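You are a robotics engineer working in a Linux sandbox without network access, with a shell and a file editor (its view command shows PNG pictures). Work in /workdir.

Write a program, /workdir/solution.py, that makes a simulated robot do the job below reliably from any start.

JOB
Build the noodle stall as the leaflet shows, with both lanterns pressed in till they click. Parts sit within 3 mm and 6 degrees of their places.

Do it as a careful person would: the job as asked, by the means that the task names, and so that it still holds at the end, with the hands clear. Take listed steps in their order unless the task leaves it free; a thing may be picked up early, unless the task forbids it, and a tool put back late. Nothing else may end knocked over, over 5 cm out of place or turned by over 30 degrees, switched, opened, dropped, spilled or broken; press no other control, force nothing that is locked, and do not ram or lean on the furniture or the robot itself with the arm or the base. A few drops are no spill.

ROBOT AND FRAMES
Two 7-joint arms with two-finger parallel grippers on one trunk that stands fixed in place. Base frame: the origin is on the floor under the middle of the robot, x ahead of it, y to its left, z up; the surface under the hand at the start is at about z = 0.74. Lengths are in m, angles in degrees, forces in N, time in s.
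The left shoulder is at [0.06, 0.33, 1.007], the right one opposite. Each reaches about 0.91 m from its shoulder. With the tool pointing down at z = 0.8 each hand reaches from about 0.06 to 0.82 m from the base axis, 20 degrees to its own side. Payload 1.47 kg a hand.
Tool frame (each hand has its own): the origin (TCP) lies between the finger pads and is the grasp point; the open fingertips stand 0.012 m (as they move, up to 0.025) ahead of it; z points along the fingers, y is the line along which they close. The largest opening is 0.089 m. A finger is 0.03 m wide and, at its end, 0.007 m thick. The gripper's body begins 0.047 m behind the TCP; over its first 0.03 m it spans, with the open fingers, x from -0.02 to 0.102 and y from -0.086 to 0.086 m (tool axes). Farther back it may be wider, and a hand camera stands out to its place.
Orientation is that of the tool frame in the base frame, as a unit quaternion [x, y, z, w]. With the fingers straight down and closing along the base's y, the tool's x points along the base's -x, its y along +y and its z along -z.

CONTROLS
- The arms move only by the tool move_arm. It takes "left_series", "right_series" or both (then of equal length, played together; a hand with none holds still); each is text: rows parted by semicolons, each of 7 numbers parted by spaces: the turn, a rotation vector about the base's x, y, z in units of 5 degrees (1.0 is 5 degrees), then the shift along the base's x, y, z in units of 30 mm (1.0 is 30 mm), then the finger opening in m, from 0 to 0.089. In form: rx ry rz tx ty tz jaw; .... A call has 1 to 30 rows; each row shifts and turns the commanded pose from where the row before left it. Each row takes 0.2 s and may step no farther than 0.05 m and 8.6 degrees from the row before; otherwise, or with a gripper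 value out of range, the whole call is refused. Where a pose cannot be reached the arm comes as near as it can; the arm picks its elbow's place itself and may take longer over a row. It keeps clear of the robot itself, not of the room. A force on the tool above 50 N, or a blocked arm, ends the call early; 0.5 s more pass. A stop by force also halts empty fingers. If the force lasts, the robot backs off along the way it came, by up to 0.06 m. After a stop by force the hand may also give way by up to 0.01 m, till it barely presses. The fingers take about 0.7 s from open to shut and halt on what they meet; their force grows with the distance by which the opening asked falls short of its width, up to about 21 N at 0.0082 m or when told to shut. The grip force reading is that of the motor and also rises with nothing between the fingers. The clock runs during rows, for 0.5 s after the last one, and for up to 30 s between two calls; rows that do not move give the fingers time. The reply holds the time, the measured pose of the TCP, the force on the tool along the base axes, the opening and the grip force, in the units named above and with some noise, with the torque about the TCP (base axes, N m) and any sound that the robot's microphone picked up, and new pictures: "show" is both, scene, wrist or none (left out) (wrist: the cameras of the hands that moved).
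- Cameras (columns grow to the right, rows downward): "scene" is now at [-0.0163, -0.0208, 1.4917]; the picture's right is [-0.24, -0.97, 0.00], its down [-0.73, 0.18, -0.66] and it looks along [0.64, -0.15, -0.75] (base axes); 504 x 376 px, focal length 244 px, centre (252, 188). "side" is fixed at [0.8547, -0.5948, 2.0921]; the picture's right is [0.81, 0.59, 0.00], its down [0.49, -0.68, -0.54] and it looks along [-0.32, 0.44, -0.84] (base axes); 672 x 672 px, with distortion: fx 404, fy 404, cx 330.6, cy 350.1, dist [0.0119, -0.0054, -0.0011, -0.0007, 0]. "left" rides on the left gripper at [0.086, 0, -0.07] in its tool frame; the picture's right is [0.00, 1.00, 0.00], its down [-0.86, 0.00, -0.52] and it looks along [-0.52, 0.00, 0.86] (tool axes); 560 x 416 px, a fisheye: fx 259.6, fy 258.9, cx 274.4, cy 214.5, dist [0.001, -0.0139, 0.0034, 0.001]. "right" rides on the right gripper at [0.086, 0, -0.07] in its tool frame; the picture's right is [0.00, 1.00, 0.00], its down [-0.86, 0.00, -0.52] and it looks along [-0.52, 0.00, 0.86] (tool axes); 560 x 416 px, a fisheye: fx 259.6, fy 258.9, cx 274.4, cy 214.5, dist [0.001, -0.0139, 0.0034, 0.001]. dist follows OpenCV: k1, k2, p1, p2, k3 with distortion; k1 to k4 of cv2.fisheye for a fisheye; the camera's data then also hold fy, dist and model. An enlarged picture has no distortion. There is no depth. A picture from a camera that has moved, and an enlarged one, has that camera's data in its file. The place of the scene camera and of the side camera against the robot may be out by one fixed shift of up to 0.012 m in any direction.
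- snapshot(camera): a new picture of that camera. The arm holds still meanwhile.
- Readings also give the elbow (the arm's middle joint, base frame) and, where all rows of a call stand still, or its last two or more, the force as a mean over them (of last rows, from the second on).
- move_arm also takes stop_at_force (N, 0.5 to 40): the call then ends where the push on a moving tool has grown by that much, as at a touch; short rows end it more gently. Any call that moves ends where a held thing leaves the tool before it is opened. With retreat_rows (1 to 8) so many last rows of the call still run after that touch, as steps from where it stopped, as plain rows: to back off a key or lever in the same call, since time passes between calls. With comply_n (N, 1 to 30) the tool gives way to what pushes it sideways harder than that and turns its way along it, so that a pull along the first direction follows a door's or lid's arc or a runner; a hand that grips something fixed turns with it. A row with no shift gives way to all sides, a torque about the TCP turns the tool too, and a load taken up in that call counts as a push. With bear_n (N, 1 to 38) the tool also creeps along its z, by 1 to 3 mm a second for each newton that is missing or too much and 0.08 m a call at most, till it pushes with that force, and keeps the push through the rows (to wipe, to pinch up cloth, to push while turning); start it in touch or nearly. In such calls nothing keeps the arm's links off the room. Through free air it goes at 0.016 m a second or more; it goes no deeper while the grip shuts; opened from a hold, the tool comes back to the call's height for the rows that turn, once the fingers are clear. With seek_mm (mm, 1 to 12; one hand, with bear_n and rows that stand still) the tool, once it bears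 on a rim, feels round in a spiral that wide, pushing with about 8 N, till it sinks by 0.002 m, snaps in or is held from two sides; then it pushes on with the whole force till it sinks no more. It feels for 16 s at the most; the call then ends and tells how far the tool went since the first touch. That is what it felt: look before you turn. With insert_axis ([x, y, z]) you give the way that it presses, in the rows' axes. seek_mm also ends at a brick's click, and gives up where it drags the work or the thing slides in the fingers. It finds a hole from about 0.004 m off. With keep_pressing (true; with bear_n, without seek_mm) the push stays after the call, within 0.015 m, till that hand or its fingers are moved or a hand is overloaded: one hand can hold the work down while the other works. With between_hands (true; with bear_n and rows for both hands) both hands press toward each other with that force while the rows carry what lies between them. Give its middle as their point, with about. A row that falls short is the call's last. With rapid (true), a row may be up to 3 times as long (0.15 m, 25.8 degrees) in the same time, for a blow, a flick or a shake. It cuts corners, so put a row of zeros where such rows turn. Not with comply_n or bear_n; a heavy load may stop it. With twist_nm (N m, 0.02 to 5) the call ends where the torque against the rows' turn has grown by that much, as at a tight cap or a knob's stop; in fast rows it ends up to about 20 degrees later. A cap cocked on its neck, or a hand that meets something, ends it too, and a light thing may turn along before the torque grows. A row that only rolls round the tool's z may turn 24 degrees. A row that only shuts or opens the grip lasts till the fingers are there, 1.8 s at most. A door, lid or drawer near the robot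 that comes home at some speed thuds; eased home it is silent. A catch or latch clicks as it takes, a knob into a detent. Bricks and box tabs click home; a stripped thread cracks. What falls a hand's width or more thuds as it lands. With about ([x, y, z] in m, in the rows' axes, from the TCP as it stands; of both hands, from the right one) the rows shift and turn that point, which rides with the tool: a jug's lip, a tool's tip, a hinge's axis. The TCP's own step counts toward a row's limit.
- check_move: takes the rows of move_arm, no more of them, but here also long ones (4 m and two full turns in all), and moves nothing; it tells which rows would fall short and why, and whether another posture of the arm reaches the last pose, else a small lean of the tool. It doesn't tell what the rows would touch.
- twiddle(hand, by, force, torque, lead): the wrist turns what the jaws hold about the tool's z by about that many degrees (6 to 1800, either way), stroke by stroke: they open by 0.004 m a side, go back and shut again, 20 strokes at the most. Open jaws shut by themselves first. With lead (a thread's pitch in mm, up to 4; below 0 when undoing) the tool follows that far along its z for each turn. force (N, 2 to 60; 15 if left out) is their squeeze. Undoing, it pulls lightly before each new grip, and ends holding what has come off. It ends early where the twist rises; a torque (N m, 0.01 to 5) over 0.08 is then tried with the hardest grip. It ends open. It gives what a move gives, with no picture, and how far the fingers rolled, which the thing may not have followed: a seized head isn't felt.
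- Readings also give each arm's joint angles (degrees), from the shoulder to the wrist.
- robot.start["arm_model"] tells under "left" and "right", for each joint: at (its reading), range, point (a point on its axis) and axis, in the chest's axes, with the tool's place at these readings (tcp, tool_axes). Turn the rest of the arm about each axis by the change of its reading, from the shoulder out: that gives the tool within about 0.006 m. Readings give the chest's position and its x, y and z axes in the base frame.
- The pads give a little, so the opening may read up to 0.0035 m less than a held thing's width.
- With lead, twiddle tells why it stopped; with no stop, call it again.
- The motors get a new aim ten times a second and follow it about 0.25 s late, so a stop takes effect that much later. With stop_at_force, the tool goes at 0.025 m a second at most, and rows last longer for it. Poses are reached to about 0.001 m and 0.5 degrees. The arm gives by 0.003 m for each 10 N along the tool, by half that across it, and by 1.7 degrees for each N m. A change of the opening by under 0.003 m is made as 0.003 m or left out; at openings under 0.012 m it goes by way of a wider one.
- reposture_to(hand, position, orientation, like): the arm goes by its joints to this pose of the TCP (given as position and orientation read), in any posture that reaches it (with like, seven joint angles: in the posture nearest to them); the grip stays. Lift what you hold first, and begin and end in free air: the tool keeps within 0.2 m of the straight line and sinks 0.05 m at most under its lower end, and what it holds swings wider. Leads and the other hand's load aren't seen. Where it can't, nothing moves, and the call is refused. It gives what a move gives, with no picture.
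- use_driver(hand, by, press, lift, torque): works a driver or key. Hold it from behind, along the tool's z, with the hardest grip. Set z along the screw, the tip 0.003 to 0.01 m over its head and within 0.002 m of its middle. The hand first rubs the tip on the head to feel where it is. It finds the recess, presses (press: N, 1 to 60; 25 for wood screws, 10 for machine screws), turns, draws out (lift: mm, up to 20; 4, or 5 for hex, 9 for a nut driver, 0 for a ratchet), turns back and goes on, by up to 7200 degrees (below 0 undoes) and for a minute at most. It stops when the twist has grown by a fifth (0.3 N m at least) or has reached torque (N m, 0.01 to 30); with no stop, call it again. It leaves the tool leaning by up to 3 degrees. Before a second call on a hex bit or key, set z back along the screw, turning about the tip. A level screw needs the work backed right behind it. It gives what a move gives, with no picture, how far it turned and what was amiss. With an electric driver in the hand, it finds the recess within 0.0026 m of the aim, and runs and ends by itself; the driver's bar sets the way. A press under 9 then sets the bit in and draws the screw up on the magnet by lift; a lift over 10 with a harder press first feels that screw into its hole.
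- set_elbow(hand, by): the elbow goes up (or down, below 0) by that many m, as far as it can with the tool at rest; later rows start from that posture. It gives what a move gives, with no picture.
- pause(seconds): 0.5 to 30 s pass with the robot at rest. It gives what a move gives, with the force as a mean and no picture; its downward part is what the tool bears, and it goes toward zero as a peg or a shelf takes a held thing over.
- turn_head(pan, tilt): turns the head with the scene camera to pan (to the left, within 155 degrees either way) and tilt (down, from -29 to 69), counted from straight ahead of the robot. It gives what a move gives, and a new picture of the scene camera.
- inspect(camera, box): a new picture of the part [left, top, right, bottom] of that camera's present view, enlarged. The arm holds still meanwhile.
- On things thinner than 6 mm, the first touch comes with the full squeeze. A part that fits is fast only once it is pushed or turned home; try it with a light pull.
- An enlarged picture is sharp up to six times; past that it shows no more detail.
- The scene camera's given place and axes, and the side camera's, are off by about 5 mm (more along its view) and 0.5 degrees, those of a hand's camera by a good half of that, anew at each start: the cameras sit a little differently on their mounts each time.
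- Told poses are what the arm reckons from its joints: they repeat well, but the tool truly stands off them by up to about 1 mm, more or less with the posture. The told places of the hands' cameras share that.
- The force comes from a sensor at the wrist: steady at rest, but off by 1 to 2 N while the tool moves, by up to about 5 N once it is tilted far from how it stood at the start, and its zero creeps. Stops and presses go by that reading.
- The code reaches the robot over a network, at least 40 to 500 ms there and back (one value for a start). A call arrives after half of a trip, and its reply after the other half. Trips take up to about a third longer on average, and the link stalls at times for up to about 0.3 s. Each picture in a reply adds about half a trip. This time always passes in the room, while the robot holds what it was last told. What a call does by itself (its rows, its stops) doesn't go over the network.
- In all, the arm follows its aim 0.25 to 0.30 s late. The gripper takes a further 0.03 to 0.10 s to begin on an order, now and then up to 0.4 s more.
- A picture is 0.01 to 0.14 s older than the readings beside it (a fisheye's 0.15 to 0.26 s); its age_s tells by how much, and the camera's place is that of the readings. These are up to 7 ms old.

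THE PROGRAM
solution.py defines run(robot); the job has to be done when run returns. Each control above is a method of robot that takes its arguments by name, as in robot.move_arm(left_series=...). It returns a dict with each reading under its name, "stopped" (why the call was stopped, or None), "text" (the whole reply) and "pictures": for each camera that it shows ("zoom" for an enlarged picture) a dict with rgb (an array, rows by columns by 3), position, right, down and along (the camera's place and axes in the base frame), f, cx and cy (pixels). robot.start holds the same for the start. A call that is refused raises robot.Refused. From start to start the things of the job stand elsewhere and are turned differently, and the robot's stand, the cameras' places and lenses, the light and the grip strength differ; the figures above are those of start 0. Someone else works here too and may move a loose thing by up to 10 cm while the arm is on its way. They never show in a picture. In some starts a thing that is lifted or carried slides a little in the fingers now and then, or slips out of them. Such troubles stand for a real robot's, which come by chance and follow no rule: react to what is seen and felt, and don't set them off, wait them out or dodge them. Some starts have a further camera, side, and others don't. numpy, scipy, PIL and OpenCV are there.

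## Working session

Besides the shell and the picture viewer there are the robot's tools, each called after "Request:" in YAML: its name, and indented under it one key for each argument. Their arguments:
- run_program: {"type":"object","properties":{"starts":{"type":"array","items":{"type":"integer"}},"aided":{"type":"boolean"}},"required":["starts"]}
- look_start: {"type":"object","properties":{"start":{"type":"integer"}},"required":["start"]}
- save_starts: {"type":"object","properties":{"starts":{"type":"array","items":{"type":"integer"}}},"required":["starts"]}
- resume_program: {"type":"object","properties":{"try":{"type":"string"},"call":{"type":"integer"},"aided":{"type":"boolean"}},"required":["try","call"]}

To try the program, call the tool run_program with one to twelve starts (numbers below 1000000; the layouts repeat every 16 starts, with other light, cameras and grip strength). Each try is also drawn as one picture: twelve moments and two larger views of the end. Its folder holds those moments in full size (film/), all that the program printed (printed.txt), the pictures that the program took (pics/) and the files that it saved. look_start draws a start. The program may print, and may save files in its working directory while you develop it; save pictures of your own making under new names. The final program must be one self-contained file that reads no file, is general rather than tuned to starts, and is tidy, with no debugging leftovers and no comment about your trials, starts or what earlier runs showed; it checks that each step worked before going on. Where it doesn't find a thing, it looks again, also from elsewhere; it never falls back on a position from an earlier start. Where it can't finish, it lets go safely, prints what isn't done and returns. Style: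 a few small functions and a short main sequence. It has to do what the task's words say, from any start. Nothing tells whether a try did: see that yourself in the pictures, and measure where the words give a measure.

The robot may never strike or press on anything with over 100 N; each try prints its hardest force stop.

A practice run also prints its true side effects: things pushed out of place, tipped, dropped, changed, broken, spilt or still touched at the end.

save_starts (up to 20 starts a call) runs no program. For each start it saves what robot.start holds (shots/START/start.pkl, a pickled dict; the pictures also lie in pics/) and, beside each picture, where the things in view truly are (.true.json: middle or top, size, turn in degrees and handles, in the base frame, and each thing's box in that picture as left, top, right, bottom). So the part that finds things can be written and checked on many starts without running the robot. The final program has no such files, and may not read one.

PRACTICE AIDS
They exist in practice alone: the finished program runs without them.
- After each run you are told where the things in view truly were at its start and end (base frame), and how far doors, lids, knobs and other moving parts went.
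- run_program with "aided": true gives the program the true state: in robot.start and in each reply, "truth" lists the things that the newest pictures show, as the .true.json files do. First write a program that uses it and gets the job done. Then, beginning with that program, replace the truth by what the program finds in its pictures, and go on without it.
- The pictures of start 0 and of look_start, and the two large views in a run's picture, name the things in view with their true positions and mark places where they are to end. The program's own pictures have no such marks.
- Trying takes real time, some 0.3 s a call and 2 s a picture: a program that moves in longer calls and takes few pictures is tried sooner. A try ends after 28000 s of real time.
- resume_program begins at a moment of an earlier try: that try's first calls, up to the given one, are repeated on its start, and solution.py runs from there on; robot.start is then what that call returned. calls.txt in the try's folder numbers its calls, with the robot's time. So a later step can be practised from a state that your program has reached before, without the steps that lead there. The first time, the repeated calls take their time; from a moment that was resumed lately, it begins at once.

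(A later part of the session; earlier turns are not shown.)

Request:
run_program:
  starts: [68,69,70,71,72,73,74,75,76,77,78,79]

```text
start 68: the program ran to its end; ended at 1394 s after 873 calls; force stops 0; side effects: none; picture: runs/045_start68/film.png
truly, at the start (base frame, m): stall post middle [0.68, -0.322, 0.817], turned -90.0 degrees; stall post middle [0.68, -0.382, 0.817], turned -90.0 degrees; stall post middle [0.68, -0.442, 0.817], turned -90.0 degrees; stall post middle [0.68, -0.502, 0.817], turned -90.0 degrees; peg stool middle [0.726, -0.29, 0.761], turned 94.0 degrees; peg stool middle [0.762, -0.483, 0.761], turned 13.0 degrees; peg stool middle [0.603, -0.587, 0.761], turned 53.0 degrees; menu wall middle [0.51, 0.143, 0.803], turned -90.0 degrees; window wall middle [0.462, 0.193, 0.788], turned -90.0 degrees; window wall middle [0.462, 0.093, 0.788], turned -90.0 degrees; counter block middle [0.474, -0.152, 0.775], turned -90.0 degrees; counter plank middle [0.415, -0.152, 0.762], turned -90.0 degrees; noodle pot middle [0.392, -0.276, 0.764], turned -1.0 degrees; gable beam middle [0.565, -0.382, 0.774], turned 0.0 degrees; gable beam middle [0.515, -0.382, 0.774], turned 0.0 degrees; shop curtain middle [0.462, -0.427, 0.77], turned -90.0 degrees
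truly, at the end (base frame, m): stall post middle [0.577, -0.076, 0.823], turned -59.0 degrees; stall post middle [0.673, -0.237, 0.823], turned -73.0 degrees; stall post middle [0.673, -0.076, 0.823], turned -59.0 degrees; stall post middle [0.577, -0.237, 0.823], turned -58.0 degrees; peg stool middle [0.538, -0.111, 0.776], turned 152.0 degrees; peg stool middle [0.538, -0.203, 0.776], turned -97.0 degrees; peg stool middle [0.538, -0.156, 0.776], turned 100.0 degrees; menu wall middle [0.673, -0.157, 0.809], turned -90.0 degrees; window wall middle [0.63, -0.077, 0.794], turned 180.0 degrees; window wall middle [0.63, -0.237, 0.794], turned 180.0 degrees; counter block middle [0.578, -0.157, 0.781], turned -90.0 degrees; counter plank middle [0.578, -0.156, 0.81], turned -90.0 degrees; noodle pot middle [0.577, -0.155, 0.822], turned 53.0 degrees; gable beam middle [0.626, -0.076, 0.904], turned 90.0 degrees; gable beam middle [0.626, -0.237, 0.904], turned 90.0 degrees; shop curtain middle [0.566, -0.157, 0.876], turned -90.0 degrees
The stall is built.

start 69: the program ran to its end; ended at 1506 s after 950 calls; force stops 0; side effects: none; picture: runs/045_start69/film.png
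truly, at the start (base frame, m): stall post middle [0.53, -0.372, 0.817], turned -90.0 degrees; stall post middle [0.53, -0.432, 0.817], turned -90.0 degrees; stall post middle [0.53, -0.492, 0.817], turned -90.0 degrees; stall post middle [0.53, -0.552, 0.817], turned -90.0 degrees; peg stool middle [0.489, -0.373, 0.77], turned -19.0 degrees; peg stool middle [0.651, -0.517, 0.761], turned -69.0 degrees; peg stool middle [0.547, -0.62, 0.77], turned -47.0 degrees; menu wall middle [0.36, 0.093, 0.803], turned -90.0 degrees; window wall middle [0.312, 0.143, 0.788], turned -90.0 degrees; window wall middle [0.312, 0.043, 0.788], turned -90.0 degrees; counter block middle [0.324, -0.202, 0.775], turned -90.0 degrees; counter plank middle [0.265, -0.202, 0.762], turned -90.0 degrees; noodle pot middle [0.274, -0.421, 0.764], turned 101.0 degrees; gable beam middle [0.415, -0.432, 0.774], turned 0.0 degrees; gable beam middle [0.365, -0.432, 0.774], turned 0.0 degrees; shop curtain middle [0.312, -0.477, 0.77], turned -90.0 degrees
truly, at the end (base frame, m): stall post middle [0.522, -0.127, 0.823], turned -59.0 degrees; stall post middle [0.426, -0.128, 0.823], turned -44.0 degrees; stall post middle [0.427, -0.288, 0.823], turned -57.0 degrees; stall post middle [0.523, -0.287, 0.823], turned -58.0 degrees; peg stool middle [0.388, -0.254, 0.776], turned -134.0 degrees; peg stool middle [0.388, -0.208, 0.776], turned -145.0 degrees; peg stool middle [0.388, -0.162, 0.776], turned -124.0 degrees; menu wall middle [0.525, -0.207, 0.809], turned -90.0 degrees; window wall middle [0.48, -0.288, 0.794], turned -180.0 degrees; window wall middle [0.479, -0.128, 0.794], turned -180.0 degrees; counter block middle [0.426, -0.208, 0.781], turned -89.0 degrees; counter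 plank middle [0.427, -0.208, 0.81], turned -90.0 degrees; noodle pot middle [0.428, -0.208, 0.822], turned 177.0 degrees; gable beam middle [0.475, -0.127, 0.904], turned 90.0 degrees; gable beam middle [0.476, -0.288, 0.904], turned 90.0 degrees; shop curtain middle [0.416, -0.207, 0.876], turned -89.0 degrees
Trying again: the fingers missed the pot.
Trying again: the curtain slipped out of the fingers.
Trying again: the curtain slipped out of the fingers.
The stall is built.

start 70: the program ran to its end; ended at 1428 s after 906 calls; force stops 0; side effects: none; picture: runs/045_start70/film.png
truly, at the start (base frame, m): stall post middle [0.63, -0.322, 0.817], turned -90.0 degrees; stall post middle [0.63, -0.382, 0.817], turned -90.0 degrees; stall post middle [0.63, -0.442, 0.817], turned -90.0 degrees; stall post middle [0.63, -0.502, 0.817], turned -90.0 degrees; peg stool middle [0.684, -0.387, 0.761], turned -140.0 degrees; peg stool middle [0.685, -0.468, 0.761], turned -40.0 degrees; peg stool middle [0.371, -0.424, 0.77], turned -103.0 degrees; menu wall middle [0.46, 0.143, 0.803], turned -90.0 degrees; window wall middle [0.412, 0.193, 0.788], turned -90.0 degrees; window wall middle [0.412, 0.093, 0.788], turned -90.0 degrees; counter block middle [0.566, 0.042, 0.775], turned -112.0 degrees; counter plank middle [0.365, -0.152, 0.762], turned -90.0 degrees; noodle pot middle [0.31, -0.324, 0.751], turned 85.0 degrees; gable beam middle [0.515, -0.382, 0.774], turned 0.0 degrees; gable beam middle [0.465, -0.382, 0.774], turned 0.0 degrees; shop curtain middle [0.412, -0.427, 0.77], turned -90.0 degrees
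truly, at the end (base frame, m): stall post middle [0.527, -0.077, 0.823], turned -57.0 degrees; stall post middle [0.623, -0.077, 0.823], turned -58.0 degrees; stall post middle [0.527, -0.237, 0.823], turned -73.0 degrees; stall post middle [0.623, -0.237, 0.823], turned -60.0 degrees; peg stool middle [0.488, -0.111, 0.776], turned 42.0 degrees; peg stool middle [0.488, -0.203, 0.776], turned -90.0 degrees; peg stool middle [0.488, -0.157, 0.776], turned -72.0 degrees; menu wall middle [0.623, -0.158, 0.809], turned -90.0 degrees; window wall middle [0.58, -0.236, 0.794], turned -180.0 degrees; window wall middle [0.579, -0.077, 0.794], turned 180.0 degrees; counter block middle [0.527, -0.157, 0.781], turned -90.0 degrees; counter plank middle [0.528, -0.158, 0.81], turned -90.0 degrees; noodle pot middle [0.529, -0.158, 0.822], turned 33.0 degrees; gable beam middle [0.575, -0.077, 0.904], turned 90.0 degrees; gable beam middle [0.575, -0.237, 0.904], turned 90.0 degrees; shop curtain middle [0.516, -0.157, 0.876], turned -90.0 degrees
Trying again: the fingers met something on the way to the lantern.
The stall is built.

start 71: the program ran to its end; ended at 1899 s after 1027 calls; force stops 0; side effects: none; picture: runs/045_start71/film.png
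truly, at the start (base frame, m): stall post middle [0.68, -0.272, 0.817], turned -90.0 degrees; stall post middle [0.68, -0.332, 0.817], turned -90.0 degrees; stall post middle [0.68, -0.392, 0.817], turned -90.0 degrees; stall post middle [0.68, -0.452, 0.817], turned -90.0 degrees; peg stool middle [0.735, -0.281, 0.753], turned 82.0 degrees; peg stool middle [0.768, -0.408, 0.761], turned 139.0 degrees; peg stool middle [0.666, -0.546, 0.761], turned 54.0 degrees; menu wall middle [0.51, 0.193, 0.803], turned -90.0 degrees; window wall middle [0.462, 0.243, 0.788], turned -90.0 degrees; window wall middle [0.462, 0.143, 0.788], turned -90.0 degrees; counter block middle [0.545, 0.052, 0.775], turned 173.0 degrees; counter plank middle [0.415, -0.102, 0.762], turned -90.0 degrees; noodle pot middle [0.606, -0.251, 0.764], turned 56.0 degrees; gable beam middle [0.565, -0.332, 0.774], turned 0.0 degrees; gable beam middle [0.515, -0.332, 0.774], turned 0.0 degrees; shop curtain middle [0.462, -0.377, 0.77], turned -90.0 degrees
truly, at the end (base frame, m): stall post middle [0.577, -0.027, 0.823], turned -102.0 degrees; stall post middle [0.672, -0.028, 0.823], turned -61.0 degrees; stall post middle [0.576, -0.187, 0.823], turned 62.0 degrees; stall post middle [0.672, -0.188, 0.823], turned -62.0 degrees; peg stool middle [0.537, -0.153, 0.776], turned -160.0 degrees; peg stool middle [0.537, -0.061, 0.776], turned 116.0 degrees; peg stool middle [0.537, -0.108, 0.776], turned 73.0 degrees; menu wall middle [0.672, -0.107, 0.809], turned -90.0 degrees; window wall middle [0.629, -0.028, 0.794], turned 179.0 degrees; window wall middle [0.628, -0.188, 0.794], turned 180.0 degrees; counter block middle [0.577, -0.107, 0.781], turned 90.0 degrees; counter plank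 middle [0.577, -0.108, 0.81], turned 90.0 degrees; noodle pot middle [0.577, -0.108, 0.822], turned 92.0 degrees; gable beam middle [0.625, -0.028, 0.904], turned 90.0 degrees; gable beam middle [0.625, -0.188, 0.904], turned 90.0 degrees; shop curtain middle [0.565, -0.109, 0.876], turned -90.0 degrees
Trying again: the post slipped out of the fingers.
Trying again: the post slipped out of the fingers.
The stall is built.

start 72: the program ran to its end; ended at 1189 s after 840 calls; force stops 0; side effects: none; picture: runs/045_start72/film.png
truly, at the start (base frame, m): stall post middle [0.68, -0.272, 0.817], turned -90.0 degrees; stall post middle [0.68, -0.332, 0.817], turned -90.0 degrees; stall post middle [0.68, -0.392, 0.817], turned -90.0 degrees; stall post middle [0.68, -0.452, 0.817], turned -90.0 degrees; peg stool middle [0.698, -0.237, 0.77], turned 154.0 degrees; peg stool middle [0.808, -0.376, 0.761], turned -135.0 degrees; peg stool middle [0.534, -0.479, 0.77], turned -4.0 degrees; menu wall middle [0.51, 0.193, 0.803], turned -90.0 degrees; window wall middle [0.462, 0.243, 0.788], turned -90.0 degrees; window wall middle [0.462, 0.143, 0.788], turned -90.0 degrees; counter block middle [0.474, -0.102, 0.775], turned -90.0 degrees; counter plank middle [0.415, -0.102, 0.762], turned -90.0 degrees; noodle pot middle [0.414, -0.324, 0.764], turned -139.0 degrees; gable beam middle [0.565, -0.332, 0.774], turned 0.0 degrees; gable beam middle [0.495, -0.263, 0.774], turned 4.0 degrees; shop curtain middle [0.462, -0.377, 0.77], turned -90.0 degrees
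truly, at the end (base frame, m): stall post middle [0.577, -0.187, 0.823], turned -76.0 degrees; stall post middle [0.674, -0.027, 0.823], turned -62.0 degrees; stall post middle [0.577, -0.027, 0.823], turned -62.0 degrees; stall post middle [0.673, -0.187, 0.823], turned -61.0 degrees; peg stool middle [0.538, -0.061, 0.776], turned 45.0 degrees; peg stool middle [0.539, -0.153, 0.776], turned 63.0 degrees; peg stool middle [0.538, -0.107, 0.776], turned 38.0 degrees; menu wall middle [0.673, -0.107, 0.809], turned -90.0 degrees; window wall middle [0.63, -0.027, 0.794], turned 180.0 degrees; window wall middle [0.63, -0.187, 0.794], turned 180.0 degrees; counter block middle [0.578, -0.107, 0.781], turned -90.0 degrees; counter plank middle [0.578, -0.106, 0.81], turned -90.0 degrees; noodle pot middle [0.578, -0.106, 0.822], turned -121.0 degrees; gable beam middle [0.626, -0.027, 0.904], turned 90.0 degrees; gable beam middle [0.626, -0.187, 0.904], turned 90.0 degrees; shop curtain middle [0.566, -0.108, 0.876], turned -90.0 degrees
The stall is built.

start 73: the program ran to its end; ended at 1246 s after 848 calls; force stops 0; side effects: none; picture: runs/045_start73/film.png
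truly, at the start (base frame, m): stall post middle [0.63, -0.272, 0.817], turned -90.0 degrees; stall post middle [0.63, -0.332, 0.817], turned -90.0 degrees; stall post middle [0.63, -0.392, 0.817], turned -90.0 degrees; stall post middle [0.63, -0.452, 0.817], turned -90.0 degrees; peg stool middle [0.786, -0.408, 0.761], turned -74.0 degrees; peg stool middle [0.73, -0.346, 0.761], turned 179.0 degrees; peg stool middle [0.565, -0.467, 0.77], turned 93.0 degrees; menu wall middle [0.46, 0.193, 0.803], turned -90.0 degrees; window wall middle [0.412, 0.243, 0.788], turned -90.0 degrees; window wall middle [0.412, 0.143, 0.788], turned -90.0 degrees; counter block middle [0.421, -0.072, 0.775], turned 95.0 degrees; counter plank middle [0.365, -0.102, 0.762], turned -90.0 degrees; noodle pot middle [0.354, -0.424, 0.764], turned 105.0 degrees; gable beam middle [0.515, -0.332, 0.774], turned 0.0 degrees; gable beam middle [0.476, -0.356, 0.774], turned -6.0 degrees; shop curtain middle [0.412, -0.377, 0.77], turned -90.0 degrees
truly, at the end (base frame, m): stall post middle [0.527, -0.186, 0.823], turned -76.0 degrees; stall post middle [0.623, -0.187, 0.823], turned -77.0 degrees; stall post middle [0.623, -0.027, 0.823], turned -60.0 degrees; stall post middle [0.528, -0.026, 0.823], turned -44.0 degrees; peg stool middle [0.488, -0.152, 0.776], turned 151.0 degrees; peg stool middle [0.488, -0.061, 0.776], turned -131.0 degrees; peg stool middle [0.488, -0.107, 0.776], turned 120.0 degrees; menu wall middle [0.623, -0.106, 0.809], turned -90.0 degrees; window wall middle [0.58, -0.027, 0.794], turned -180.0 degrees; window wall middle [0.58, -0.187, 0.794], turned -180.0 degrees; counter block middle [0.527, -0.107, 0.781], turned 90.0 degrees; counter plank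 middle [0.528, -0.106, 0.81], turned -90.0 degrees; noodle pot middle [0.527, -0.105, 0.822], turned 160.0 degrees; gable beam middle [0.576, -0.187, 0.904], turned 90.0 degrees; gable beam middle [0.576, -0.026, 0.904], turned 90.0 degrees; shop curtain middle [0.517, -0.107, 0.876], turned -90.0 degrees
The stall is built.

start 74: the program ran to its end; ended at 1819 s after 1017 calls; force stops 0; side effects: none; picture: runs/045_start74/film.png
truly, at the start (base frame, m): stall post middle [0.53, -0.372, 0.817], turned -90.0 degrees; stall post middle [0.53, -0.432, 0.817], turned -90.0 degrees; stall post middle [0.53, -0.492, 0.817], turned -90.0 degrees; stall post middle [0.53, -0.552, 0.817], turned -90.0 degrees; peg stool middle [0.643, -0.445, 0.761], turned 157.0 degrees; peg stool middle [0.562, -0.393, 0.77], turned 3.0 degrees; peg stool middle [0.416, -0.504, 0.77], turned -5.0 degrees; menu wall middle [0.36, 0.093, 0.803], turned -90.0 degrees; window wall middle [0.312, 0.143, 0.788], turned -90.0 degrees; window wall middle [0.312, 0.043, 0.788], turned -90.0 degrees; counter block middle [0.324, -0.202, 0.775], turned -90.0 degrees; counter plank middle [0.265, -0.202, 0.762], turned -90.0 degrees; noodle pot middle [0.269, -0.444, 0.764], turned -59.0 degrees; gable beam middle [0.425, -0.399, 0.774], turned 154.0 degrees; gable beam middle [0.351, -0.455, 0.774], turned 169.0 degrees; shop curtain middle [0.312, -0.477, 0.77], turned -90.0 degrees
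truly, at the end (base frame, m): stall post middle [0.522, -0.127, 0.823], turned -56.0 degrees; stall post middle [0.428, -0.289, 0.823], turned -93.0 degrees; stall post middle [0.426, -0.129, 0.823], turned -46.0 degrees; stall post middle [0.524, -0.287, 0.823], turned -58.0 degrees; peg stool middle [0.388, -0.163, 0.776], turned -100.0 degrees; peg stool middle [0.388, -0.255, 0.776], turned 14.0 degrees; peg stool middle [0.388, -0.209, 0.776], turned 49.0 degrees; menu wall middle [0.523, -0.208, 0.809], turned -89.0 degrees; window wall middle [0.481, -0.288, 0.794], turned -179.0 degrees; window wall middle [0.479, -0.13, 0.794], turned -179.0 degrees; counter block middle [0.427, -0.209, 0.781], turned -89.0 degrees; counter plank middle [0.427, -0.209, 0.81], turned -89.0 degrees; noodle pot middle [0.427, -0.21, 0.822], turned 17.0 degrees; gable beam middle [0.473, -0.128, 0.904], turned 91.0 degrees; gable beam middle [0.477, -0.288, 0.904], turned -89.0 degrees; shop curtain middle [0.415, -0.209, 0.876], turned -89.0 degrees
Trying again: the post slipped out of the fingers.
Trying again: there is no free way for the left arm.
The stall is built.

start 75: the program ran to its end; ended at 2314 s after 1089 calls; force stops 0; side effects: none; picture: runs/045_start75/film.png
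truly, at the start (base frame, m): stall post middle [0.63, -0.372, 0.817], turned -90.0 degrees; stall post middle [0.63, -0.432, 0.817], turned -90.0 degrees; stall post middle [0.63, -0.492, 0.817], turned -90.0 degrees; stall post middle [0.63, -0.552, 0.817], turned -90.0 degrees; peg stool middle [0.591, -0.348, 0.77], turned -115.0 degrees; peg stool middle [0.676, -0.38, 0.761], turned -78.0 degrees; peg stool middle [0.523, -0.546, 0.77], turned 140.0 degrees; menu wall middle [0.46, 0.093, 0.803], turned -90.0 degrees; window wall middle [0.412, 0.143, 0.788], turned -90.0 degrees; window wall middle [0.412, 0.043, 0.788], turned -90.0 degrees; counter block middle [0.424, -0.202, 0.775], turned -90.0 degrees; counter plank middle [0.365, -0.202, 0.762], turned -90.0 degrees; noodle pot middle [0.371, -0.443, 0.764], turned -106.0 degrees; gable beam middle [0.515, -0.432, 0.774], turned 0.0 degrees; gable beam middle [0.465, -0.432, 0.774], turned 0.0 degrees; shop curtain middle [0.412, -0.477, 0.77], turned -90.0 degrees
truly, at the end (base frame, m): stall post middle [0.625, -0.284, 0.823], turned -78.0 degrees; stall post middle [0.529, -0.127, 0.823], turned -59.0 degrees; stall post middle [0.625, -0.126, 0.823], turned -57.0 degrees; stall post middle [0.628, -0.575, 0.765], turned 9.0 degrees; peg stool middle [0.491, -0.162, 0.776], turned -142.0 degrees; peg stool middle [0.492, -0.254, 0.776], turned -127.0 degrees; peg stool middle [0.491, -0.208, 0.776], turned -92.0 degrees; menu wall middle [0.629, -0.205, 0.809], turned -89.0 degrees; window wall middle [0.581, -0.126, 0.794], turned -179.0 degrees; window wall middle [0.584, -0.286, 0.794], turned -179.0 degrees; counter block middle [0.53, -0.207, 0.781], turned -89.0 degrees; counter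 plank middle [0.365, -0.202, 0.762], turned -90.0 degrees; noodle pot middle [0.372, -0.443, 0.764], turned -106.0 degrees; gable beam middle [0.516, -0.432, 0.774], turned 0.0 degrees; gable beam middle [0.466, -0.432, 0.774], turned 0.0 degrees; shop curtain middle [0.413, -0.477, 0.77], turned -90.0 degrees
Trying again: the post slipped out of the fingers.
Trying again: the post slipped out of the fingers.
Trying again: the post does not go in.
Trying again: the post does not go in.
Trying again: the post does not go in.
Trying again: the post does not go in.
ABORTED

start 76: the program ran to its end; ended at 1799 s after 1074 calls; force stops 0; side effects: none; picture: runs/045_start76/film.png
truly, at the start (base frame, m): stall post middle [0.63, -0.322, 0.817], turned -90.0 degrees; stall post middle [0.63, -0.382, 0.817], turned -90.0 degrees; stall post middle [0.63, -0.442, 0.817], turned -90.0 degrees; stall post middle [0.63, -0.502, 0.817], turned -90.0 degrees; peg stool middle [0.663, -0.343, 0.77], turned -86.0 degrees; peg stool middle [0.581, -0.342, 0.77], turned 70.0 degrees; peg stool middle [0.443, -0.547, 0.77], turned -152.0 degrees; menu wall middle [0.46, 0.143, 0.803], turned -90.0 degrees; window wall middle [0.412, 0.193, 0.788], turned -90.0 degrees; window wall middle [0.412, 0.093, 0.788], turned -90.0 degrees; counter block middle [0.417, -0.183, 0.775], turned 93.0 degrees; counter plank middle [0.365, -0.152, 0.762], turned -90.0 degrees; noodle pot middle [0.312, -0.287, 0.751], turned 87.0 degrees; gable beam middle [0.515, -0.382, 0.774], turned 0.0 degrees; gable beam middle [0.465, -0.382, 0.774], turned 0.0 degrees; shop curtain middle [0.412, -0.427, 0.77], turned -90.0 degrees
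truly, at the end (base frame, m): stall post middle [0.623, -0.237, 0.823], turned -76.0 degrees; stall post middle [0.623, -0.077, 0.823], turned -56.0 degrees; stall post middle [0.527, -0.237, 0.823], turned -56.0 degrees; stall post middle [0.527, -0.077, 0.823], turned -38.0 degrees; peg stool middle [0.488, -0.203, 0.776], turned -125.0 degrees; peg stool middle [0.488, -0.111, 0.776], turned 52.0 degrees; peg stool middle [0.488, -0.157, 0.776], turned -97.0 degrees; menu wall middle [0.623, -0.156, 0.809], turned -90.0 degrees; window wall middle [0.58, -0.077, 0.794], turned 0.0 degrees; window wall middle [0.58, -0.236, 0.794], turned -180.0 degrees; counter block middle [0.527, -0.157, 0.781], turned 90.0 degrees; counter plank middle [0.527, -0.156, 0.81], turned -90.0 degrees; noodle pot middle [0.528, -0.155, 0.822], turned 102.0 degrees; gable beam middle [0.576, -0.237, 0.904], turned 90.0 degrees; gable beam middle [0.575, -0.076, 0.904], turned 90.0 degrees; shop curtain middle [0.516, -0.157, 0.876], turned -90.0 degrees
Trying again: the window wall slipped out of the fingers.
Trying again: the right arm did not get through.
Trying again: the sign slipped out of the fingers.
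DEADEND there is no way to grip the sign
Stopping: there is no way to grip the sign.
Not put in: sign.

start 77: the program ran to its end; ended at 1313 s after 858 calls; force stops 0; side effects: none; picture: runs/045_start77/film.png
truly, at the start (base frame, m): stall post middle [0.68, -0.322, 0.817], turned -90.0 degrees; stall post middle [0.68, -0.382, 0.817], turned -90.0 degrees; stall post middle [0.68, -0.442, 0.817], turned -90.0 degrees; stall post middle [0.68, -0.502, 0.817], turned -90.0 degrees; peg stool middle [0.62, -0.322, 0.77], turned -90.0 degrees; peg stool middle [0.845, -0.473, 0.761], turned -86.0 degrees; peg stool middle [0.489, -0.573, 0.77], turned -162.0 degrees; menu wall middle [0.51, 0.143, 0.803], turned -90.0 degrees; window wall middle [0.462, 0.193, 0.788], turned -90.0 degrees; window wall middle [0.462, 0.093, 0.788], turned -90.0 degrees; counter block middle [0.594, -0.282, 0.775], turned -179.0 degrees; counter plank middle [0.415, -0.152, 0.762], turned -90.0 degrees; noodle pot middle [0.429, -0.365, 0.764], turned -146.0 degrees; gable beam middle [0.565, -0.382, 0.774], turned 0.0 degrees; gable beam middle [0.417, -0.517, 0.774], turned 4.0 degrees; shop curtain middle [0.462, -0.427, 0.77], turned -90.0 degrees
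truly, at the end (base frame, m): stall post middle [0.577, -0.077, 0.823], turned -60.0 degrees; stall post middle [0.673, -0.237, 0.823], turned -76.0 degrees; stall post middle [0.673, -0.077, 0.823], turned -60.0 degrees; stall post middle [0.577, -0.237, 0.823], turned -60.0 degrees; peg stool middle [0.538, -0.111, 0.776], turned -68.0 degrees; peg stool middle [0.538, -0.203, 0.776], turned 19.0 degrees; peg stool middle [0.538, -0.157, 0.776], turned -163.0 degrees; menu wall middle [0.673, -0.156, 0.809], turned -90.0 degrees; window wall middle [0.63, -0.077, 0.794], turned -180.0 degrees; window wall middle [0.63, -0.237, 0.794], turned -180.0 degrees; counter block middle [0.577, -0.156, 0.781], turned -90.0 degrees; counter plank middle [0.578, -0.157, 0.81], turned -90.0 degrees; noodle pot middle [0.578, -0.157, 0.822], turned -64.0 degrees; gable beam middle [0.626, -0.077, 0.904], turned 90.0 degrees; gable beam middle [0.626, -0.237, 0.904], turned 90.0 degrees; shop curtain middle [0.567, -0.157, 0.876], turned -90.0 degrees
The stall is built.

start 78: the program ran to its end; ended at 1611 s after 914 calls; force stops 0; side effects: none; picture: runs/045_start78/film.png
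truly, at the start (base frame, m): stall post middle [0.58, -0.272, 0.817], turned -90.0 degrees; stall post middle [0.58, -0.332, 0.817], turned -90.0 degrees; stall post middle [0.58, -0.392, 0.817], turned -90.0 degrees; stall post middle [0.58, -0.452, 0.817], turned -90.0 degrees; peg stool middle [0.696, -0.373, 0.761], turned 110.0 degrees; peg stool middle [0.516, -0.287, 0.77], turned 10.0 degrees; peg stool middle [0.418, -0.469, 0.77], turned 64.0 degrees; menu wall middle [0.41, 0.193, 0.803], turned -90.0 degrees; window wall middle [0.362, 0.243, 0.788], turned -90.0 degrees; window wall middle [0.362, 0.143, 0.788], turned -90.0 degrees; counter block middle [0.348, 0.062, 0.775], turned -171.0 degrees; counter plank middle [0.315, -0.102, 0.762], turned -90.0 degrees; noodle pot middle [0.294, -0.253, 0.764], turned -58.0 degrees; gable beam middle [0.309, -0.358, 0.774], turned 170.0 degrees; gable beam middle [0.417, -0.316, 0.774], turned 166.0 degrees; shop curtain middle [0.362, -0.377, 0.77], turned -90.0 degrees
truly, at the end (base frame, m): stall post middle [0.565, -0.195, 0.823], turned -77.0 degrees; stall post middle [0.472, -0.032, 0.823], turned -45.0 degrees; stall post middle [0.568, -0.035, 0.823], turned -47.0 degrees; stall post middle [0.469, -0.193, 0.823], turned -60.0 degrees; peg stool middle [0.43, -0.158, 0.776], turned -78.0 degrees; peg stool middle [0.433, -0.066, 0.776], turned -8.0 degrees; peg stool middle [0.432, -0.112, 0.776], turned 110.0 degrees; menu wall middle [0.567, -0.115, 0.809], turned -91.0 degrees; window wall middle [0.521, -0.194, 0.794], turned 179.0 degrees; window wall middle [0.525, -0.034, 0.794], turned 179.0 degrees; counter block middle [0.471, -0.112, 0.781], turned 89.0 degrees; counter plank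 middle [0.471, -0.112, 0.81], turned -91.0 degrees; noodle pot middle [0.471, -0.112, 0.822], turned -40.0 degrees; gable beam middle [0.517, -0.194, 0.904], turned 89.0 degrees; gable beam middle [0.521, -0.033, 0.904], turned -91.0 degrees; shop curtain middle [0.46, -0.111, 0.876], turned -91.0 degrees
Trying again: the right arm did not get through.
Trying again: the left arm did not get through.
Trying again: the left arm did not get through.
Trying again: the right arm did not get through.
The stall is built.

start 79: the program ran to its end; ended at 1467 s after 867 calls; force stops 0; side effects: none; picture: runs/045_start79/film.png
truly, at the start (base frame, m): stall post middle [0.68, -0.222, 0.817], turned -90.0 degrees; stall post middle [0.68, -0.282, 0.817], turned -90.0 degrees; stall post middle [0.68, -0.342, 0.817], turned -90.0 degrees; stall post middle [0.68, -0.402, 0.817], turned -90.0 degrees; peg stool middle [0.745, -0.337, 0.761], turned -36.0 degrees; peg stool middle [0.639, -0.276, 0.77], turned 153.0 degrees; peg stool middle [0.434, -0.338, 0.77], turned 0.0 degrees; menu wall middle [0.51, 0.243, 0.803], turned -90.0 degrees; window wall middle [0.462, 0.293, 0.788], turned -90.0 degrees; window wall middle [0.462, 0.193, 0.788], turned -90.0 degrees; counter block middle [0.474, -0.052, 0.775], turned -90.0 degrees; counter plank middle [0.415, -0.052, 0.762], turned -90.0 degrees; noodle pot middle [0.435, 0.107, 0.764], turned 122.0 degrees; gable beam middle [0.565, -0.282, 0.774], turned 0.0 degrees; gable beam middle [0.515, -0.282, 0.774], turned 0.0 degrees; shop curtain middle [0.462, -0.327, 0.77], turned -90.0 degrees
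truly, at the end (base frame, m): stall post middle [0.577, -0.137, 0.823], turned -77.0 degrees; stall post middle [0.673, 0.023, 0.823], turned -76.0 degrees; stall post middle [0.577, 0.022, 0.823], turned -57.0 degrees; stall post middle [0.673, -0.137, 0.823], turned -59.0 degrees; peg stool middle [0.538, -0.104, 0.776], turned -11.0 degrees; peg stool middle [0.538, -0.012, 0.776], turned 119.0 degrees; peg stool middle [0.538, -0.058, 0.776], turned 26.0 degrees; menu wall middle [0.673, -0.057, 0.809], turned -90.0 degrees; window wall middle [0.629, 0.023, 0.794], turned -180.0 degrees; window wall middle [0.629, -0.137, 0.794], turned -180.0 degrees; counter block middle [0.577, -0.057, 0.781], turned -90.0 degrees; counter plank middle [0.577, -0.058, 0.81], turned -90.0 degrees; noodle pot middle [0.577, -0.058, 0.822], turned 91.0 degrees; gable beam middle [0.625, 0.023, 0.904], turned 90.0 degrees; gable beam middle [0.626, -0.137, 0.904], turned 90.0 degrees; shop curtain middle [0.566, -0.059, 0.876], turned -90.0 degrees
The stall is built.
```

```bash
cd /workdir; grep -n -B7 -A2 TROUBLE runs/045_start78/debug.txt | grep -v "|  *! *| stops so far" | cut -c1-260; grep -n corrected runs/045_start78/debug.txt | head
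```

```text
358-[1274|726]   fit#397 gable beam [265, 266] 0.94 moved [ 0.8 -0.2 -0. ] [-0.   0.1 -0.4]
359-[1274|726]   fit#398 gable beam [263, 264, 265, 266] 0.75 moved [-0.6  0.4  0.1] [ 0.1 -0.2  0.4]
360-[1274|726]   sight foot [0.77 1.21 0.31] rot [0.29 0.04 0.01] | seat [0. 0. 0.]
361-[1283|734]   fit#402 gable beam [267, 268, 269, 270] 0.80 moved [-0.9 -0.4 -0.1] [-0.5 -0.  -0. ]
362-[1283|734]   DONE gable beam foot [-0.08  0.49  0.23] rot [-0.24  0.01 -0.02]
363-[1283|734] STEP gable beam [  0. -80. 112.] tilt 0.0 yaw 90.0
364-[1292|736]     follow failed right want [-232.1 -400.9  271.9] tilt 20.0 yaw -120.0 at [-222.  -403.8  272.2] tilt 20.0 yaw -120.0 [-51.2, -31.6, -2.1, 135.0, 17.6, 84.8, 65.4] [-0.5  1.1 -0.2]
365:[1292|736]   TROUBLE the right arm did not get through
366-[1305|741]     follow failed left want [-215.5 -247.    73.5] tilt 20.0 yaw 79.5 at [-217.8    3.6  136.9] tilt 19.2 yaw 89.3 [-25.3, 7.6, 84.1, 133.2, 5.8, 30.1, 141.3] [-0.1  0.2  0.3]
367:[1305|741]   TROUBLE the left arm did not get through
368-[1307|742]   plan gable beam [-216.3 -251.4  -17.8] tilt 0.0 yaw -10.5 cost 9.3 final True 0s
369-[1318|747]   fit#403 gable beam [271] 0.18 moved [ 0.2 -0.4  0.2] [ 0.2 -0.1  0.5]
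--
433-[1506|852]     lower 27.4 F6: went 22.0 hit True f [0.  0.8 0.5] [  1.1   0.5 134.9] tilt 0.1 yaw -0.3
434-[1506|856]   fit#479 gable beam [311, 312, 313, 314] 0.78 moved [ 0.6 -0.4  0.1] [-0.7 -0.  -0.3]
435-[1506|856]   sight foot [-0.06 -0.57  1.22] rot [ 0.12 -0.02 -0.16] | seat [1.53 0.69 0.54]
436-[1514|864]   fit#482 roof [315, 316, 317, 318] 0.90 moved [-2.1  0.5 -1. ] [ 0.  -0.1  0.1]
437-[1514|864]   DONE roof foot [-0.54  0.66  0.77] rot [ 0.12 -0.09 -0.16]
438-[1514|864] STEP sign [  0.   -0.  174.3] tilt 0.0 yaw -0.0
439-[1524|866]     follow failed left want [-257.4  624.5  270.9] tilt 20.1 yaw 112.4 at [-226.9  523.3  266.4] tilt 17.3 yaw 79.5 [-12.4, -45.8, -15.8, 143.8, 6.0, 81.6, 55.2] [0.1 0.9 0.2]
440:[1524|866]   TROUBLE the left arm did not get through
441-[1538|871]     follow failed right want [-211.   300.    71.7] tilt 0.0 yaw -90.0 at [-224.6  208.6  104.2] tilt 0.3 yaw -93.8 [-50.5, -36.4, 102.9, 117.9, 41.4, 60.2, 126.8] [-0.6  1.  -0.5]
442:[1538|871]   TROUBLE the right arm did not get through
443-[1550|876]       joints right [-91. -32. 150. 100.  19.  53. -38.]
444-[1550|877]   fit#483 sign [319] 0.90 moved [-0.6  1.2  0. ] [-0.1  0.2  1.1]
11:[107|47]     corrected left [ 1.65 -0.74  1.1 ] [ 0.01  0.03 -0.2 ]
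33:[223|92]     corrected left [-1.44 -1.13 -0.13] [-0.02  0.02  0.07]
113:[526|291]     corrected right [3.55 4.38 0.13] [ 0.03 -0.11  0.25]
114:[526|292]     corrected left [ 3.27  3.91 -0.25] [-0.03 -0.    0.22]
267:[984|575]     corrected left [ 1.68  0.79 -1.4 ] [-0.03  0.02  0.02]
297:[1110|632]     corrected left [-0.7  -1.35  1.38] [-0.02 -0.01  0.03]
337:[1204|688]     corrected right [ 2.79  2.73 -0.07] [-0.15  0.09  0.69]
338:[1204|689]     corrected left [ 3.31  2.23 -0.07] [-0.06  0.02  0.76]
```

```bash
cd /workdir; sed -n '98,122p;322,345p;362,385p;436,446p' runs/045_start78/debug.txt | cut -c1-230; sed -n '734,742p;863,872p' runs/045_start78/calls.txt
```

```text
[464|259]   fit#113 window wall [94] 0.81 moved [-0.3 -0.6  0.1] [ 0.7 -0.2 -0.4]
[464|259]   fit#114 window wall [94] 0.92 moved [-0.2 -0.4 -0.8] [0.2 0.3 0.5]
[472|263]     shut right 4.0 [-163.6  349.    58.9] tilt 0.8 yaw 90.1 roll -16 f [-0.4  0.7 -0.2]
[481|266]       joints right [  9.   5.   8. 113.  -1.  62.  17.]
[481|270]   fit#118 window wall [95, 96, 97, 98] 0.87 moved [ 1.5 -0.2 -0.5] [0.2 1.1 0.1]
[481|270]   sight foot [  0.2   -0.89 122.8 ] rot [0.01 1.13 0.38] | seat 
[484|271]       off by [-0.03 -0.4   1.86] [8.9, 5.9, 8.3, 111.5, -1.1, 63.8, 17.4]
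[489|272]     lower 94.2 F6: went 95.2 hit False f [-0.6  0.6 -0.1] [  5.4 -81.   15.8] tilt 2.2 yaw -89.6
[489|276]   sight foot [ 0.38 -0.23 28.15] rot [0.24 2.18 0.35] | seat 
[498|281]     lower 21.4 F6: went 3.6 hit True f [-0.3  0.7  0. ] [  5.7 -80.4   1.7] tilt 2.2 yaw -89.6
[505|286]       relax from f [-1.   0.6  7. ] went [-1.7 -0.3  1.3] [ 0.11  0.8  -0.01]
[505|286]     press (7,) went [-1.4  0.   0.9] f [-0.3  0.5 -0.5] [  4.2 -80.1   2.7] tilt 2.3 yaw -89.7
[524|287]     !  | the right tool went since the first touch: [-0.006, -0.0031, -0.0012]
[526|289]       relax from f [ 1.3 -0.1  6.5] went [-0.5 -0.2 -0.1] [ 0.12  0.23 -0.12]
[526|289]     seek (3, 6) went [ -5.93  -2.61 -14.09] f [0.7 0.7 0. ] [  0.1 -83.2 -11.4] tilt 1.0 yaw -90.7
[526|291]     corrected right [3.55 4.38 0.13] [ 0.03 -0.11  0.25]
[526|292]     corrected left [ 3.27  3.91 -0.25] [-0.03 -0.    0.22]
[526|293]   sight foot [-0.7   0.19  0.46] rot [-1.11  0.24 -0.73] | seat 
[534|301]   fit#133 window wall [107, 108, 109, 110] 0.74 moved [-0.4 -1.2 -0.4] [ 0.9 -0.2  1.1]
[534|301]   DONE window wall foot [-0.79  0.06  0.02] rot [-0.24  0.02  0.4 ]
[534|301] STEP window wall [  5.  80. -12.] tilt 0.0 yaw 90.0
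[542|303]       off by [-2.03 -1.02 -0.24] [31.1, 24.7, 29.9, 104.2, -14.6, 55.0, -22.3]
[542|304]   fit#134 window wall [111] 0.72 moved [ 1.7  1.6 -0. ] [-0.  -0.2  1.2]
[542|304]   fit#135 window wall [111] 0.73 moved [0.  0.8 0.2] [-0.5  0.2 -0.2]
[542|304]   fit#136 window wall [111] 0.77 moved [1.6 3.3 2.2] [-2.3 -0.1  1.1]
[1177|669]   fit#364 lantern [246, 247] 0.85 moved [-0.7  0.4  1.4] [-0.2  0.2 -0.1]
[1177|669]   fit#365 lantern [244, 245, 246, 247] 0.59 moved [ 1.7 -1.3 -1.1] [0.3 0.7 0.1]
[1177|669]   sight foot [-0.24  0.35 60.54] rot [2.47 3.94 0.11] | seat 
[1183|671]     lower 35.1 F6: went 34.9 hit False f [ 0.   0.7 -0.3] [-87.3 -86.6  15. ] tilt 0.4 yaw -22.5
[1183|675]   fit#369 lantern [248, 249, 250, 251] 0.79 moved [-1.2  1.1 -0.2] [-0.9 -1.6  0.2]
[1183|675]   fit#371 lantern [250, 251] 0.88 moved [-3.5  2.  -0.2] [-2.1 -4.   0. ]
[1183|675]   fit#372 lantern [248, 249, 250, 251] 0.77 moved [ 2.  -0.7  0. ] [0.8 1.8 0.1]
[1183|675]   fit#373 lantern [250, 251] 0.88 moved [-3.7  2.1 -0.2] [-2.3 -4.2  0. ]
[1183|675]   fit#374 lantern [248, 249, 250, 251] 0.77 moved [ 2.1 -0.8  0. ] [1.  1.9 0.1]
[1183|675]   sight foot [ 0.48 -0.76 27.28] rot [-1.37 -1.55  0.01] | seat 
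[1192|678]     lower 21.0 F6: went 15.6 hit True f [0.  0.9 1.5] [-87.  -85.5 -10.7] tilt 0.2 yaw -22.8
[1193|679]     shut right 23.1 [-105.2  -74.7   61.6] tilt 42.0 yaw 149.8 roll -54 f [0.8 0.4 2.2]
[1196|680]     !  | heard: snap
[1198|682]       relax from f [-1.4  0.1 19.2] went [-2.99 -2.61  0.31] [ 0.46  0.73 -0.05]
[1198|682]     press (20,) went [-2.29 -2.71 -1.69] f [ 0.1  1.1 -1.8] [-89.1 -88.5 -12.3] tilt 0.2 yaw -22.8
[1204|688]     corrected right [ 2.79  2.73 -0.07] [-0.15  0.09  0.69]
[1204|689]     corrected left [ 3.31  2.23 -0.07] [-0.06  0.02  0.76]
[1204|690]   fit#378 lantern [252, 253, 254, 255] 0.85 moved [2.5 2.7 0.6] [-0.1  0.3 -0.4]
[1204|690]   DONE lantern foot [ 0.05 -0.01  0.3 ] rot [-0.16  0.14  0.06]
[1204|690] STEP gable beam [  0.  80. 112.] tilt 0.0 yaw 90.0
[1224|695]   fit#379 gable beam [256] 0.26 moved [ 0.6  1.3 -0.6] [-0.1 -0.2 -1.5]
[1224|695]   fit#380 gable beam [256] 0.26 moved [0.5 0.8 0. ] [ 0.1 -0.3 -0.5]
[1224|695]   fit#381 gable beam [256] 0.42 moved [ 7.7 -3.7  1.3] [-1.4 -1.1  0.5]
[1224|695]   fit#382 gable beam [256] 0.44 moved [0.  0.  0.2] [-0.2 -0.1 -0.1]
[1283|734]   DONE gable beam foot [-0.08  0.49  0.23] rot [-0.24  0.01 -0.02]
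[1283|734] STEP gable beam [  0. -80. 112.] tilt 0.0 yaw 90.0
[1292|736]     follow failed right want [-232.1 -400.9  271.9] tilt 20.0 yaw -120.0 at [-222.  -403.8  272.2] tilt 20.0 yaw -120.0 [-51.2, -31.6, -2.1, 135.0, 17.6, 84.8, 65.4] [-0.5  1.1 -0.2]
[1292|736]   TROUBLE the right arm did not get through
[1305|741]     follow failed left want [-215.5 -247.    73.5] tilt 20.0 yaw 79.5 at [-217.8    3.6  136.9] tilt 19.2 yaw 89.3 [-25.3, 7.6, 84.1, 133.2, 5.8, 30.1, 141.3] [-0.1  0.2  0.3]
[1305|741]   TROUBLE the left arm did not get through
[1307|742]   plan gable beam [-216.3 -251.4  -17.8] tilt 0.0 yaw -10.5 cost 9.3 final True 0s
[1318|747]   fit#403 gable beam [271] 0.18 moved [ 0.2 -0.4  0.2] [ 0.2 -0.1  0.5]
[1318|747]   fit#404 gable beam [271] 0.20 moved [-0.9 -0.3 -0.2] [-0.2  0.2 -0.7]
[1318|747]   fit#405 gable beam [271] 0.47 moved [ 9.4 -1.9  3. ] [-2.3  0.7  1.1]
[1318|747]   fit#406 gable beam [271] 0.53 moved [-0.3  0.7  0.6] [-0.9 -0.2 -0. ]
[1327|750]   find#13 gable beam 272 [-205.  -242.9  -14.2] tilt 3.2 yaw -9.4
[1327|750]   plan gable beam [-205.  -242.9  -14.2] tilt 3.2 yaw -9.4 cost 9.3 final True 13s
[1340|753]       off by [-5.1  -0.26 -0.13] [-25.7, -35.1, -23.2, 134.8, 5.4, 85.9, 66.3]
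[1351|757]   fit#407 gable beam [273] 0.46 moved [ 0.8 -1.  -0.2] [-1.4  0.2 -0.2]
[1351|757]   fit#408 gable beam [273] 0.48 moved [-0.  -0.5  0. ] [-0.9  0.3 -0. ]
[1351|757]   fit#409 gable beam [273] 0.54 moved [ 0.2 -4.  -0.9] [-1.2  1.6 -0.6]
[1351|757]   fit#410 gable beam [273] 0.56 moved [-0.1 -0.  -0. ] [ 0.   0.5 -0.3]
[1360|762]     shut right 14.0 [-203.7 -236.7   28.3] tilt 44.4 yaw 80.5 roll -23 f [-0.7  1.   0.2]
[1369|765]       off by [-4.38  4.66 -1.55] [-1.8, 41.1, 22.6, 66.2, -1.0, 113.4, 21.7]
[1369|765]       joints right [ -2.  41.  23.  66.  -1. 113.  22.]
[1369|769]   fit#414 gable beam [274, 275, 276, 277] 0.74 moved [-2.4 -0.3 -1.1] [-0.8 -4.2  0.4]
[1369|769]   fit#416 gable beam [276, 277] 0.89 moved [-2.2 -0.7 -1.2] [-0.4 -4.1  0.1]
[1369|769]   fit#418 gable beam [276, 277] 0.89 moved [-2.2 -0.7 -1.2] [-0.4 -4.   0.1]
[1514|864]   fit#482 roof [315, 316, 317, 318] 0.90 moved [-2.1  0.5 -1. ] [ 0.  -0.1  0.1]
[1514|864]   DONE roof foot [-0.54  0.66  0.77] rot [ 0.12 -0.09 -0.16]
[1514|864] STEP sign [  0.   -0.  174.3] tilt 0.0 yaw -0.0
[1524|866]     follow failed left want [-257.4  624.5  270.9] tilt 20.1 yaw 112.4 at [-226.9  523.3  266.4] tilt 17.3 yaw 79.5 [-12.4, -45.8, -15.8, 143.8, 6.0, 81.6, 55.2] [0.1 0.9 0.2]
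[1524|866]   TROUBLE the left arm did not get through
[1538|871]     follow failed right want [-211.   300.    71.7] tilt 0.0 yaw -90.0 at [-224.6  208.6  104.2] tilt 0.3 yaw -93.8 [-50.5, -36.4, 102.9, 117.9, 41.4, 60.2, 126.8] [-0.6  1.  -0.5]
[1538|871]   TROUBLE the right arm did not get through
[1550|876]       joints right [-91. -32. 150. 100.  19.  53. -38.]
[1550|877]   fit#483 sign [319] 0.90 moved [-0.6  1.2  0. ] [-0.1  0.2  1.1]
[1550|877]   fit#484 sign [319] 0.92 moved [-0.   0.7 -0.3] [ 0.5 -0.  -0. ]
[1562|884]     shut right 4.0 [-211.4  302.3   26.3] tilt 0.5 yaw 90.8 roll -40 f [0.4 1.  0.2]
734 1284.5 s inspect
735 1285.6 s check_move
736 1291.8 s move_arm
737 1294.0 s move_arm
738 1295.0 s check_move
739 1296.9 s move_arm
740 1297.5 s check_move
741 1304.7 s move_arm
742 1307.0 s move_arm
863 1515.1 s inspect
864 1515.6 s inspect
865 1516.9 s check_move
866 1523.7 s move_arm
867 1525.9 s move_arm
868 1526.9 s check_move
869 1529.5 s move_arm
870 1530.2 s check_move
871 1537.6 s move_arm
872 1539.9 s move_arm
```

```bash
cd /workdir; grep -n -E "TROUBLE|STEP post|plan|find#|corrected" runs/045_start75/debug.txt | sed -n '/STEP post/,$p' | cut -c1-170 | head -60
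```

```text
160:[636|351] STEP post [ 48.  80. -12.] tilt 0.0 yaw -0.0
164:[667|362]   TROUBLE the post slipped out of the fingers
165:[676|366]   find#15 post 137 [  52.9 -222.2  -16.7] tilt 2.0 yaw 0.2
169:[702|376]   TROUBLE the post slipped out of the fingers
170:[711|380]   find#16 post 139 [  43.9 -429.4  -11.8] tilt 89.5 yaw 1.3
188:[771|417] STEP post [ 48. -80. -12.] tilt 0.0 yaw -0.0
193:[796|429]     corrected right [-0.07 -0.45 -1.53] [ 0.02 -0.04  0.03]
208:[824|452] STEP post [-48.  80. -12.] tilt 0.0 yaw -0.0
227:[877|489] STEP post [-48. -80. -12.] tilt 0.0 yaw -0.0
228:[877|489]   plan post [  43.9 -429.4  -11.8] tilt 89.5 yaw 1.3 cost 13.1 final True 29s
320:[1232|636]   TROUBLE the post does not go in
323:[1258|649]   find#17 post 228 [  45.6 -425.4   -8.7] tilt 89.5 yaw -6.1
324:[1258|649]   plan post [  45.6 -425.4   -8.7] tilt 89.5 yaw -6.1 cost 11.1 final True 6s
417:[1569|782]   TROUBLE the post does not go in
421:[1592|794]   find#18 post 266 [  43.6 -422.2  -10.4] tilt 89.3 yaw 2.2
422:[1592|794]   plan post [  43.6 -422.2  -10.4] tilt 89.3 yaw 2.2 cost 12.5 final True 19s
512:[1907|920]   TROUBLE the post does not go in
518:[1933|933]   find#19 post 304 [  39.5 -421.   -11.8] tilt 87.8 yaw 10.8
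519:[1933|933]   plan post [  39.5 -421.   -11.8] tilt 87.8 yaw 10.8 cost 13.8 final True 18s
525:[1971|946]     corrected right [-0.07 -1.65  0.16] [-0.01 -0.03 -0.08]
612:[2266|1074]   TROUBLE the post does not go in
619:[2296|1087]   find#20 post 342 [  40.5 -423.3   -9.3] tilt 88.6 yaw 3.9
620:[2296|1087]   plan post [  40.5 -423.3   -9.3] tilt 88.6 yaw 3.9 cost 15.5 final True 17s
```

```bash
cd /workdir; sed -n '/STEP sign/,$p' runs/045_start76/debug.txt | cut -c1-200 | head -40; grep -B4 -A1 "did not get" runs/045_start76/debug.txt | cut -c1-250
```

```text
[1639|1018] STEP sign [  0.   -0.  174.3] tilt 0.0 yaw 0.0
[1649|1021]       off by [0.99 1.57 0.03] [27.7, 30.4, 33.7, 103.8, -20.8, 51.8, -18.8]
[1649|1022]   fit#466 sign [334] 0.97 moved [ 0.7  0.5 -1.3] [ 0.4 -0.4  0.1]
[1657|1027]     shut right 4.0 [-210.2  300.6   25.3] tilt 0.4 yaw 90.0 roll -18 f [ 0.  -1.3 -0.7]
[1662|1030]     ! the held thing left the tool; the commanded pose is now the measured one | 
[1662|1030]   TROUBLE the sign slipped out of the fingers
[1668|1034]   find#19 sign 335 False
[1674|1037]   find#20 sign 336 [ 98.4 260.  -26.1] tilt 44.2 yaw 179.3
[1674|1037]   plan sign [ 98.4 260.  -26.1] tilt 44.2 yaw 179.3 cost 1.0 final False 25s
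[1709|1044]   fit#468 sign [337] 0.13 moved [-3.4  0.3  1.1] [-0.2  0.4 -1. ]
[1709|1044]   fit#469 sign [337] 0.43 moved [-1.   0.1  0.5] [ 0.5 -0.2  1.6]
[1709|1044]   fit#470 sign [337] 0.44 moved [-5.1 -3.7  0.7] [-0.1 -0.   0.9]
[1709|1044]   fit#471 sign [337] 0.44 moved [0.  0.  0.1] [ 0. -0. -0.]
[1713|1047]   find#21 sign 338 False
[1718|1050]   find#22 sign 339 False
[1727|1053]   find#23 sign 340 False
[1737|1056]   find#24 sign 341 [-256.3   76.7  -25.6] tilt 13.0 yaw 2.8
[1762|1063]   fit#472 sign [342] 0.00 moved [-0.2 -0.   0. ] [-0.  -0.  -0.1]
[1762|1063]   fit#473 sign [342] 0.00 moved [-0. -0.  0.] [-0. -0. -0.]
[1762|1063]   fit#474 sign [342] 0.14 moved [7.8 0.1 0.1] [-0.5 -3.2 -1.9]
[1762|1063]   fit#475 sign [342] 0.41 moved [ 1.5 -0.4 -0.1] [ 0.1 -0.3 -1.1]
[1769|1067]   find#25 sign 343 False
[1776|1070]   find#26 sign 344 [121.4 140.2 -24.6] tilt 69.8 yaw 2.4
[1776|1070]   DEADEND there is no way to grip the sign
[1799|1074] end 2544s real
[1342|786]   fit#371 gable beam [271, 272] 0.90 moved [-1.4 -1.5  6.5] [-1.4  7.2 -0.7]
[1342|786]   fit#372 gable beam [269, 270, 271, 272] 0.89 moved [-0.6  1.   0.3] [-0.  -0.   0.1]
[1342|786]   sight foot [-4.92  0.55  6.71] rot [-1.12  6.85 -0.63] | seat [0. 0. 0.]
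[1346|787]     follow failed right want [ -1.2  81.5 177.8] tilt 1.8 yaw -0.8 at [ -3.9  78.7 161.5] tilt 2.7 yaw -0.7 [16.3, 22.9, 12.5, 93.8, -7.2, 65.8, 31.7] [-0.1 -1.3  2.2]
[1346|787]   TROUBLE the right arm did not get through
[1348|788]       off by [-0.99 -0.55 -1.9 ] [16.4, 21.9, 12.6, 90.6, -6.6, 70.5, 31.3]
```

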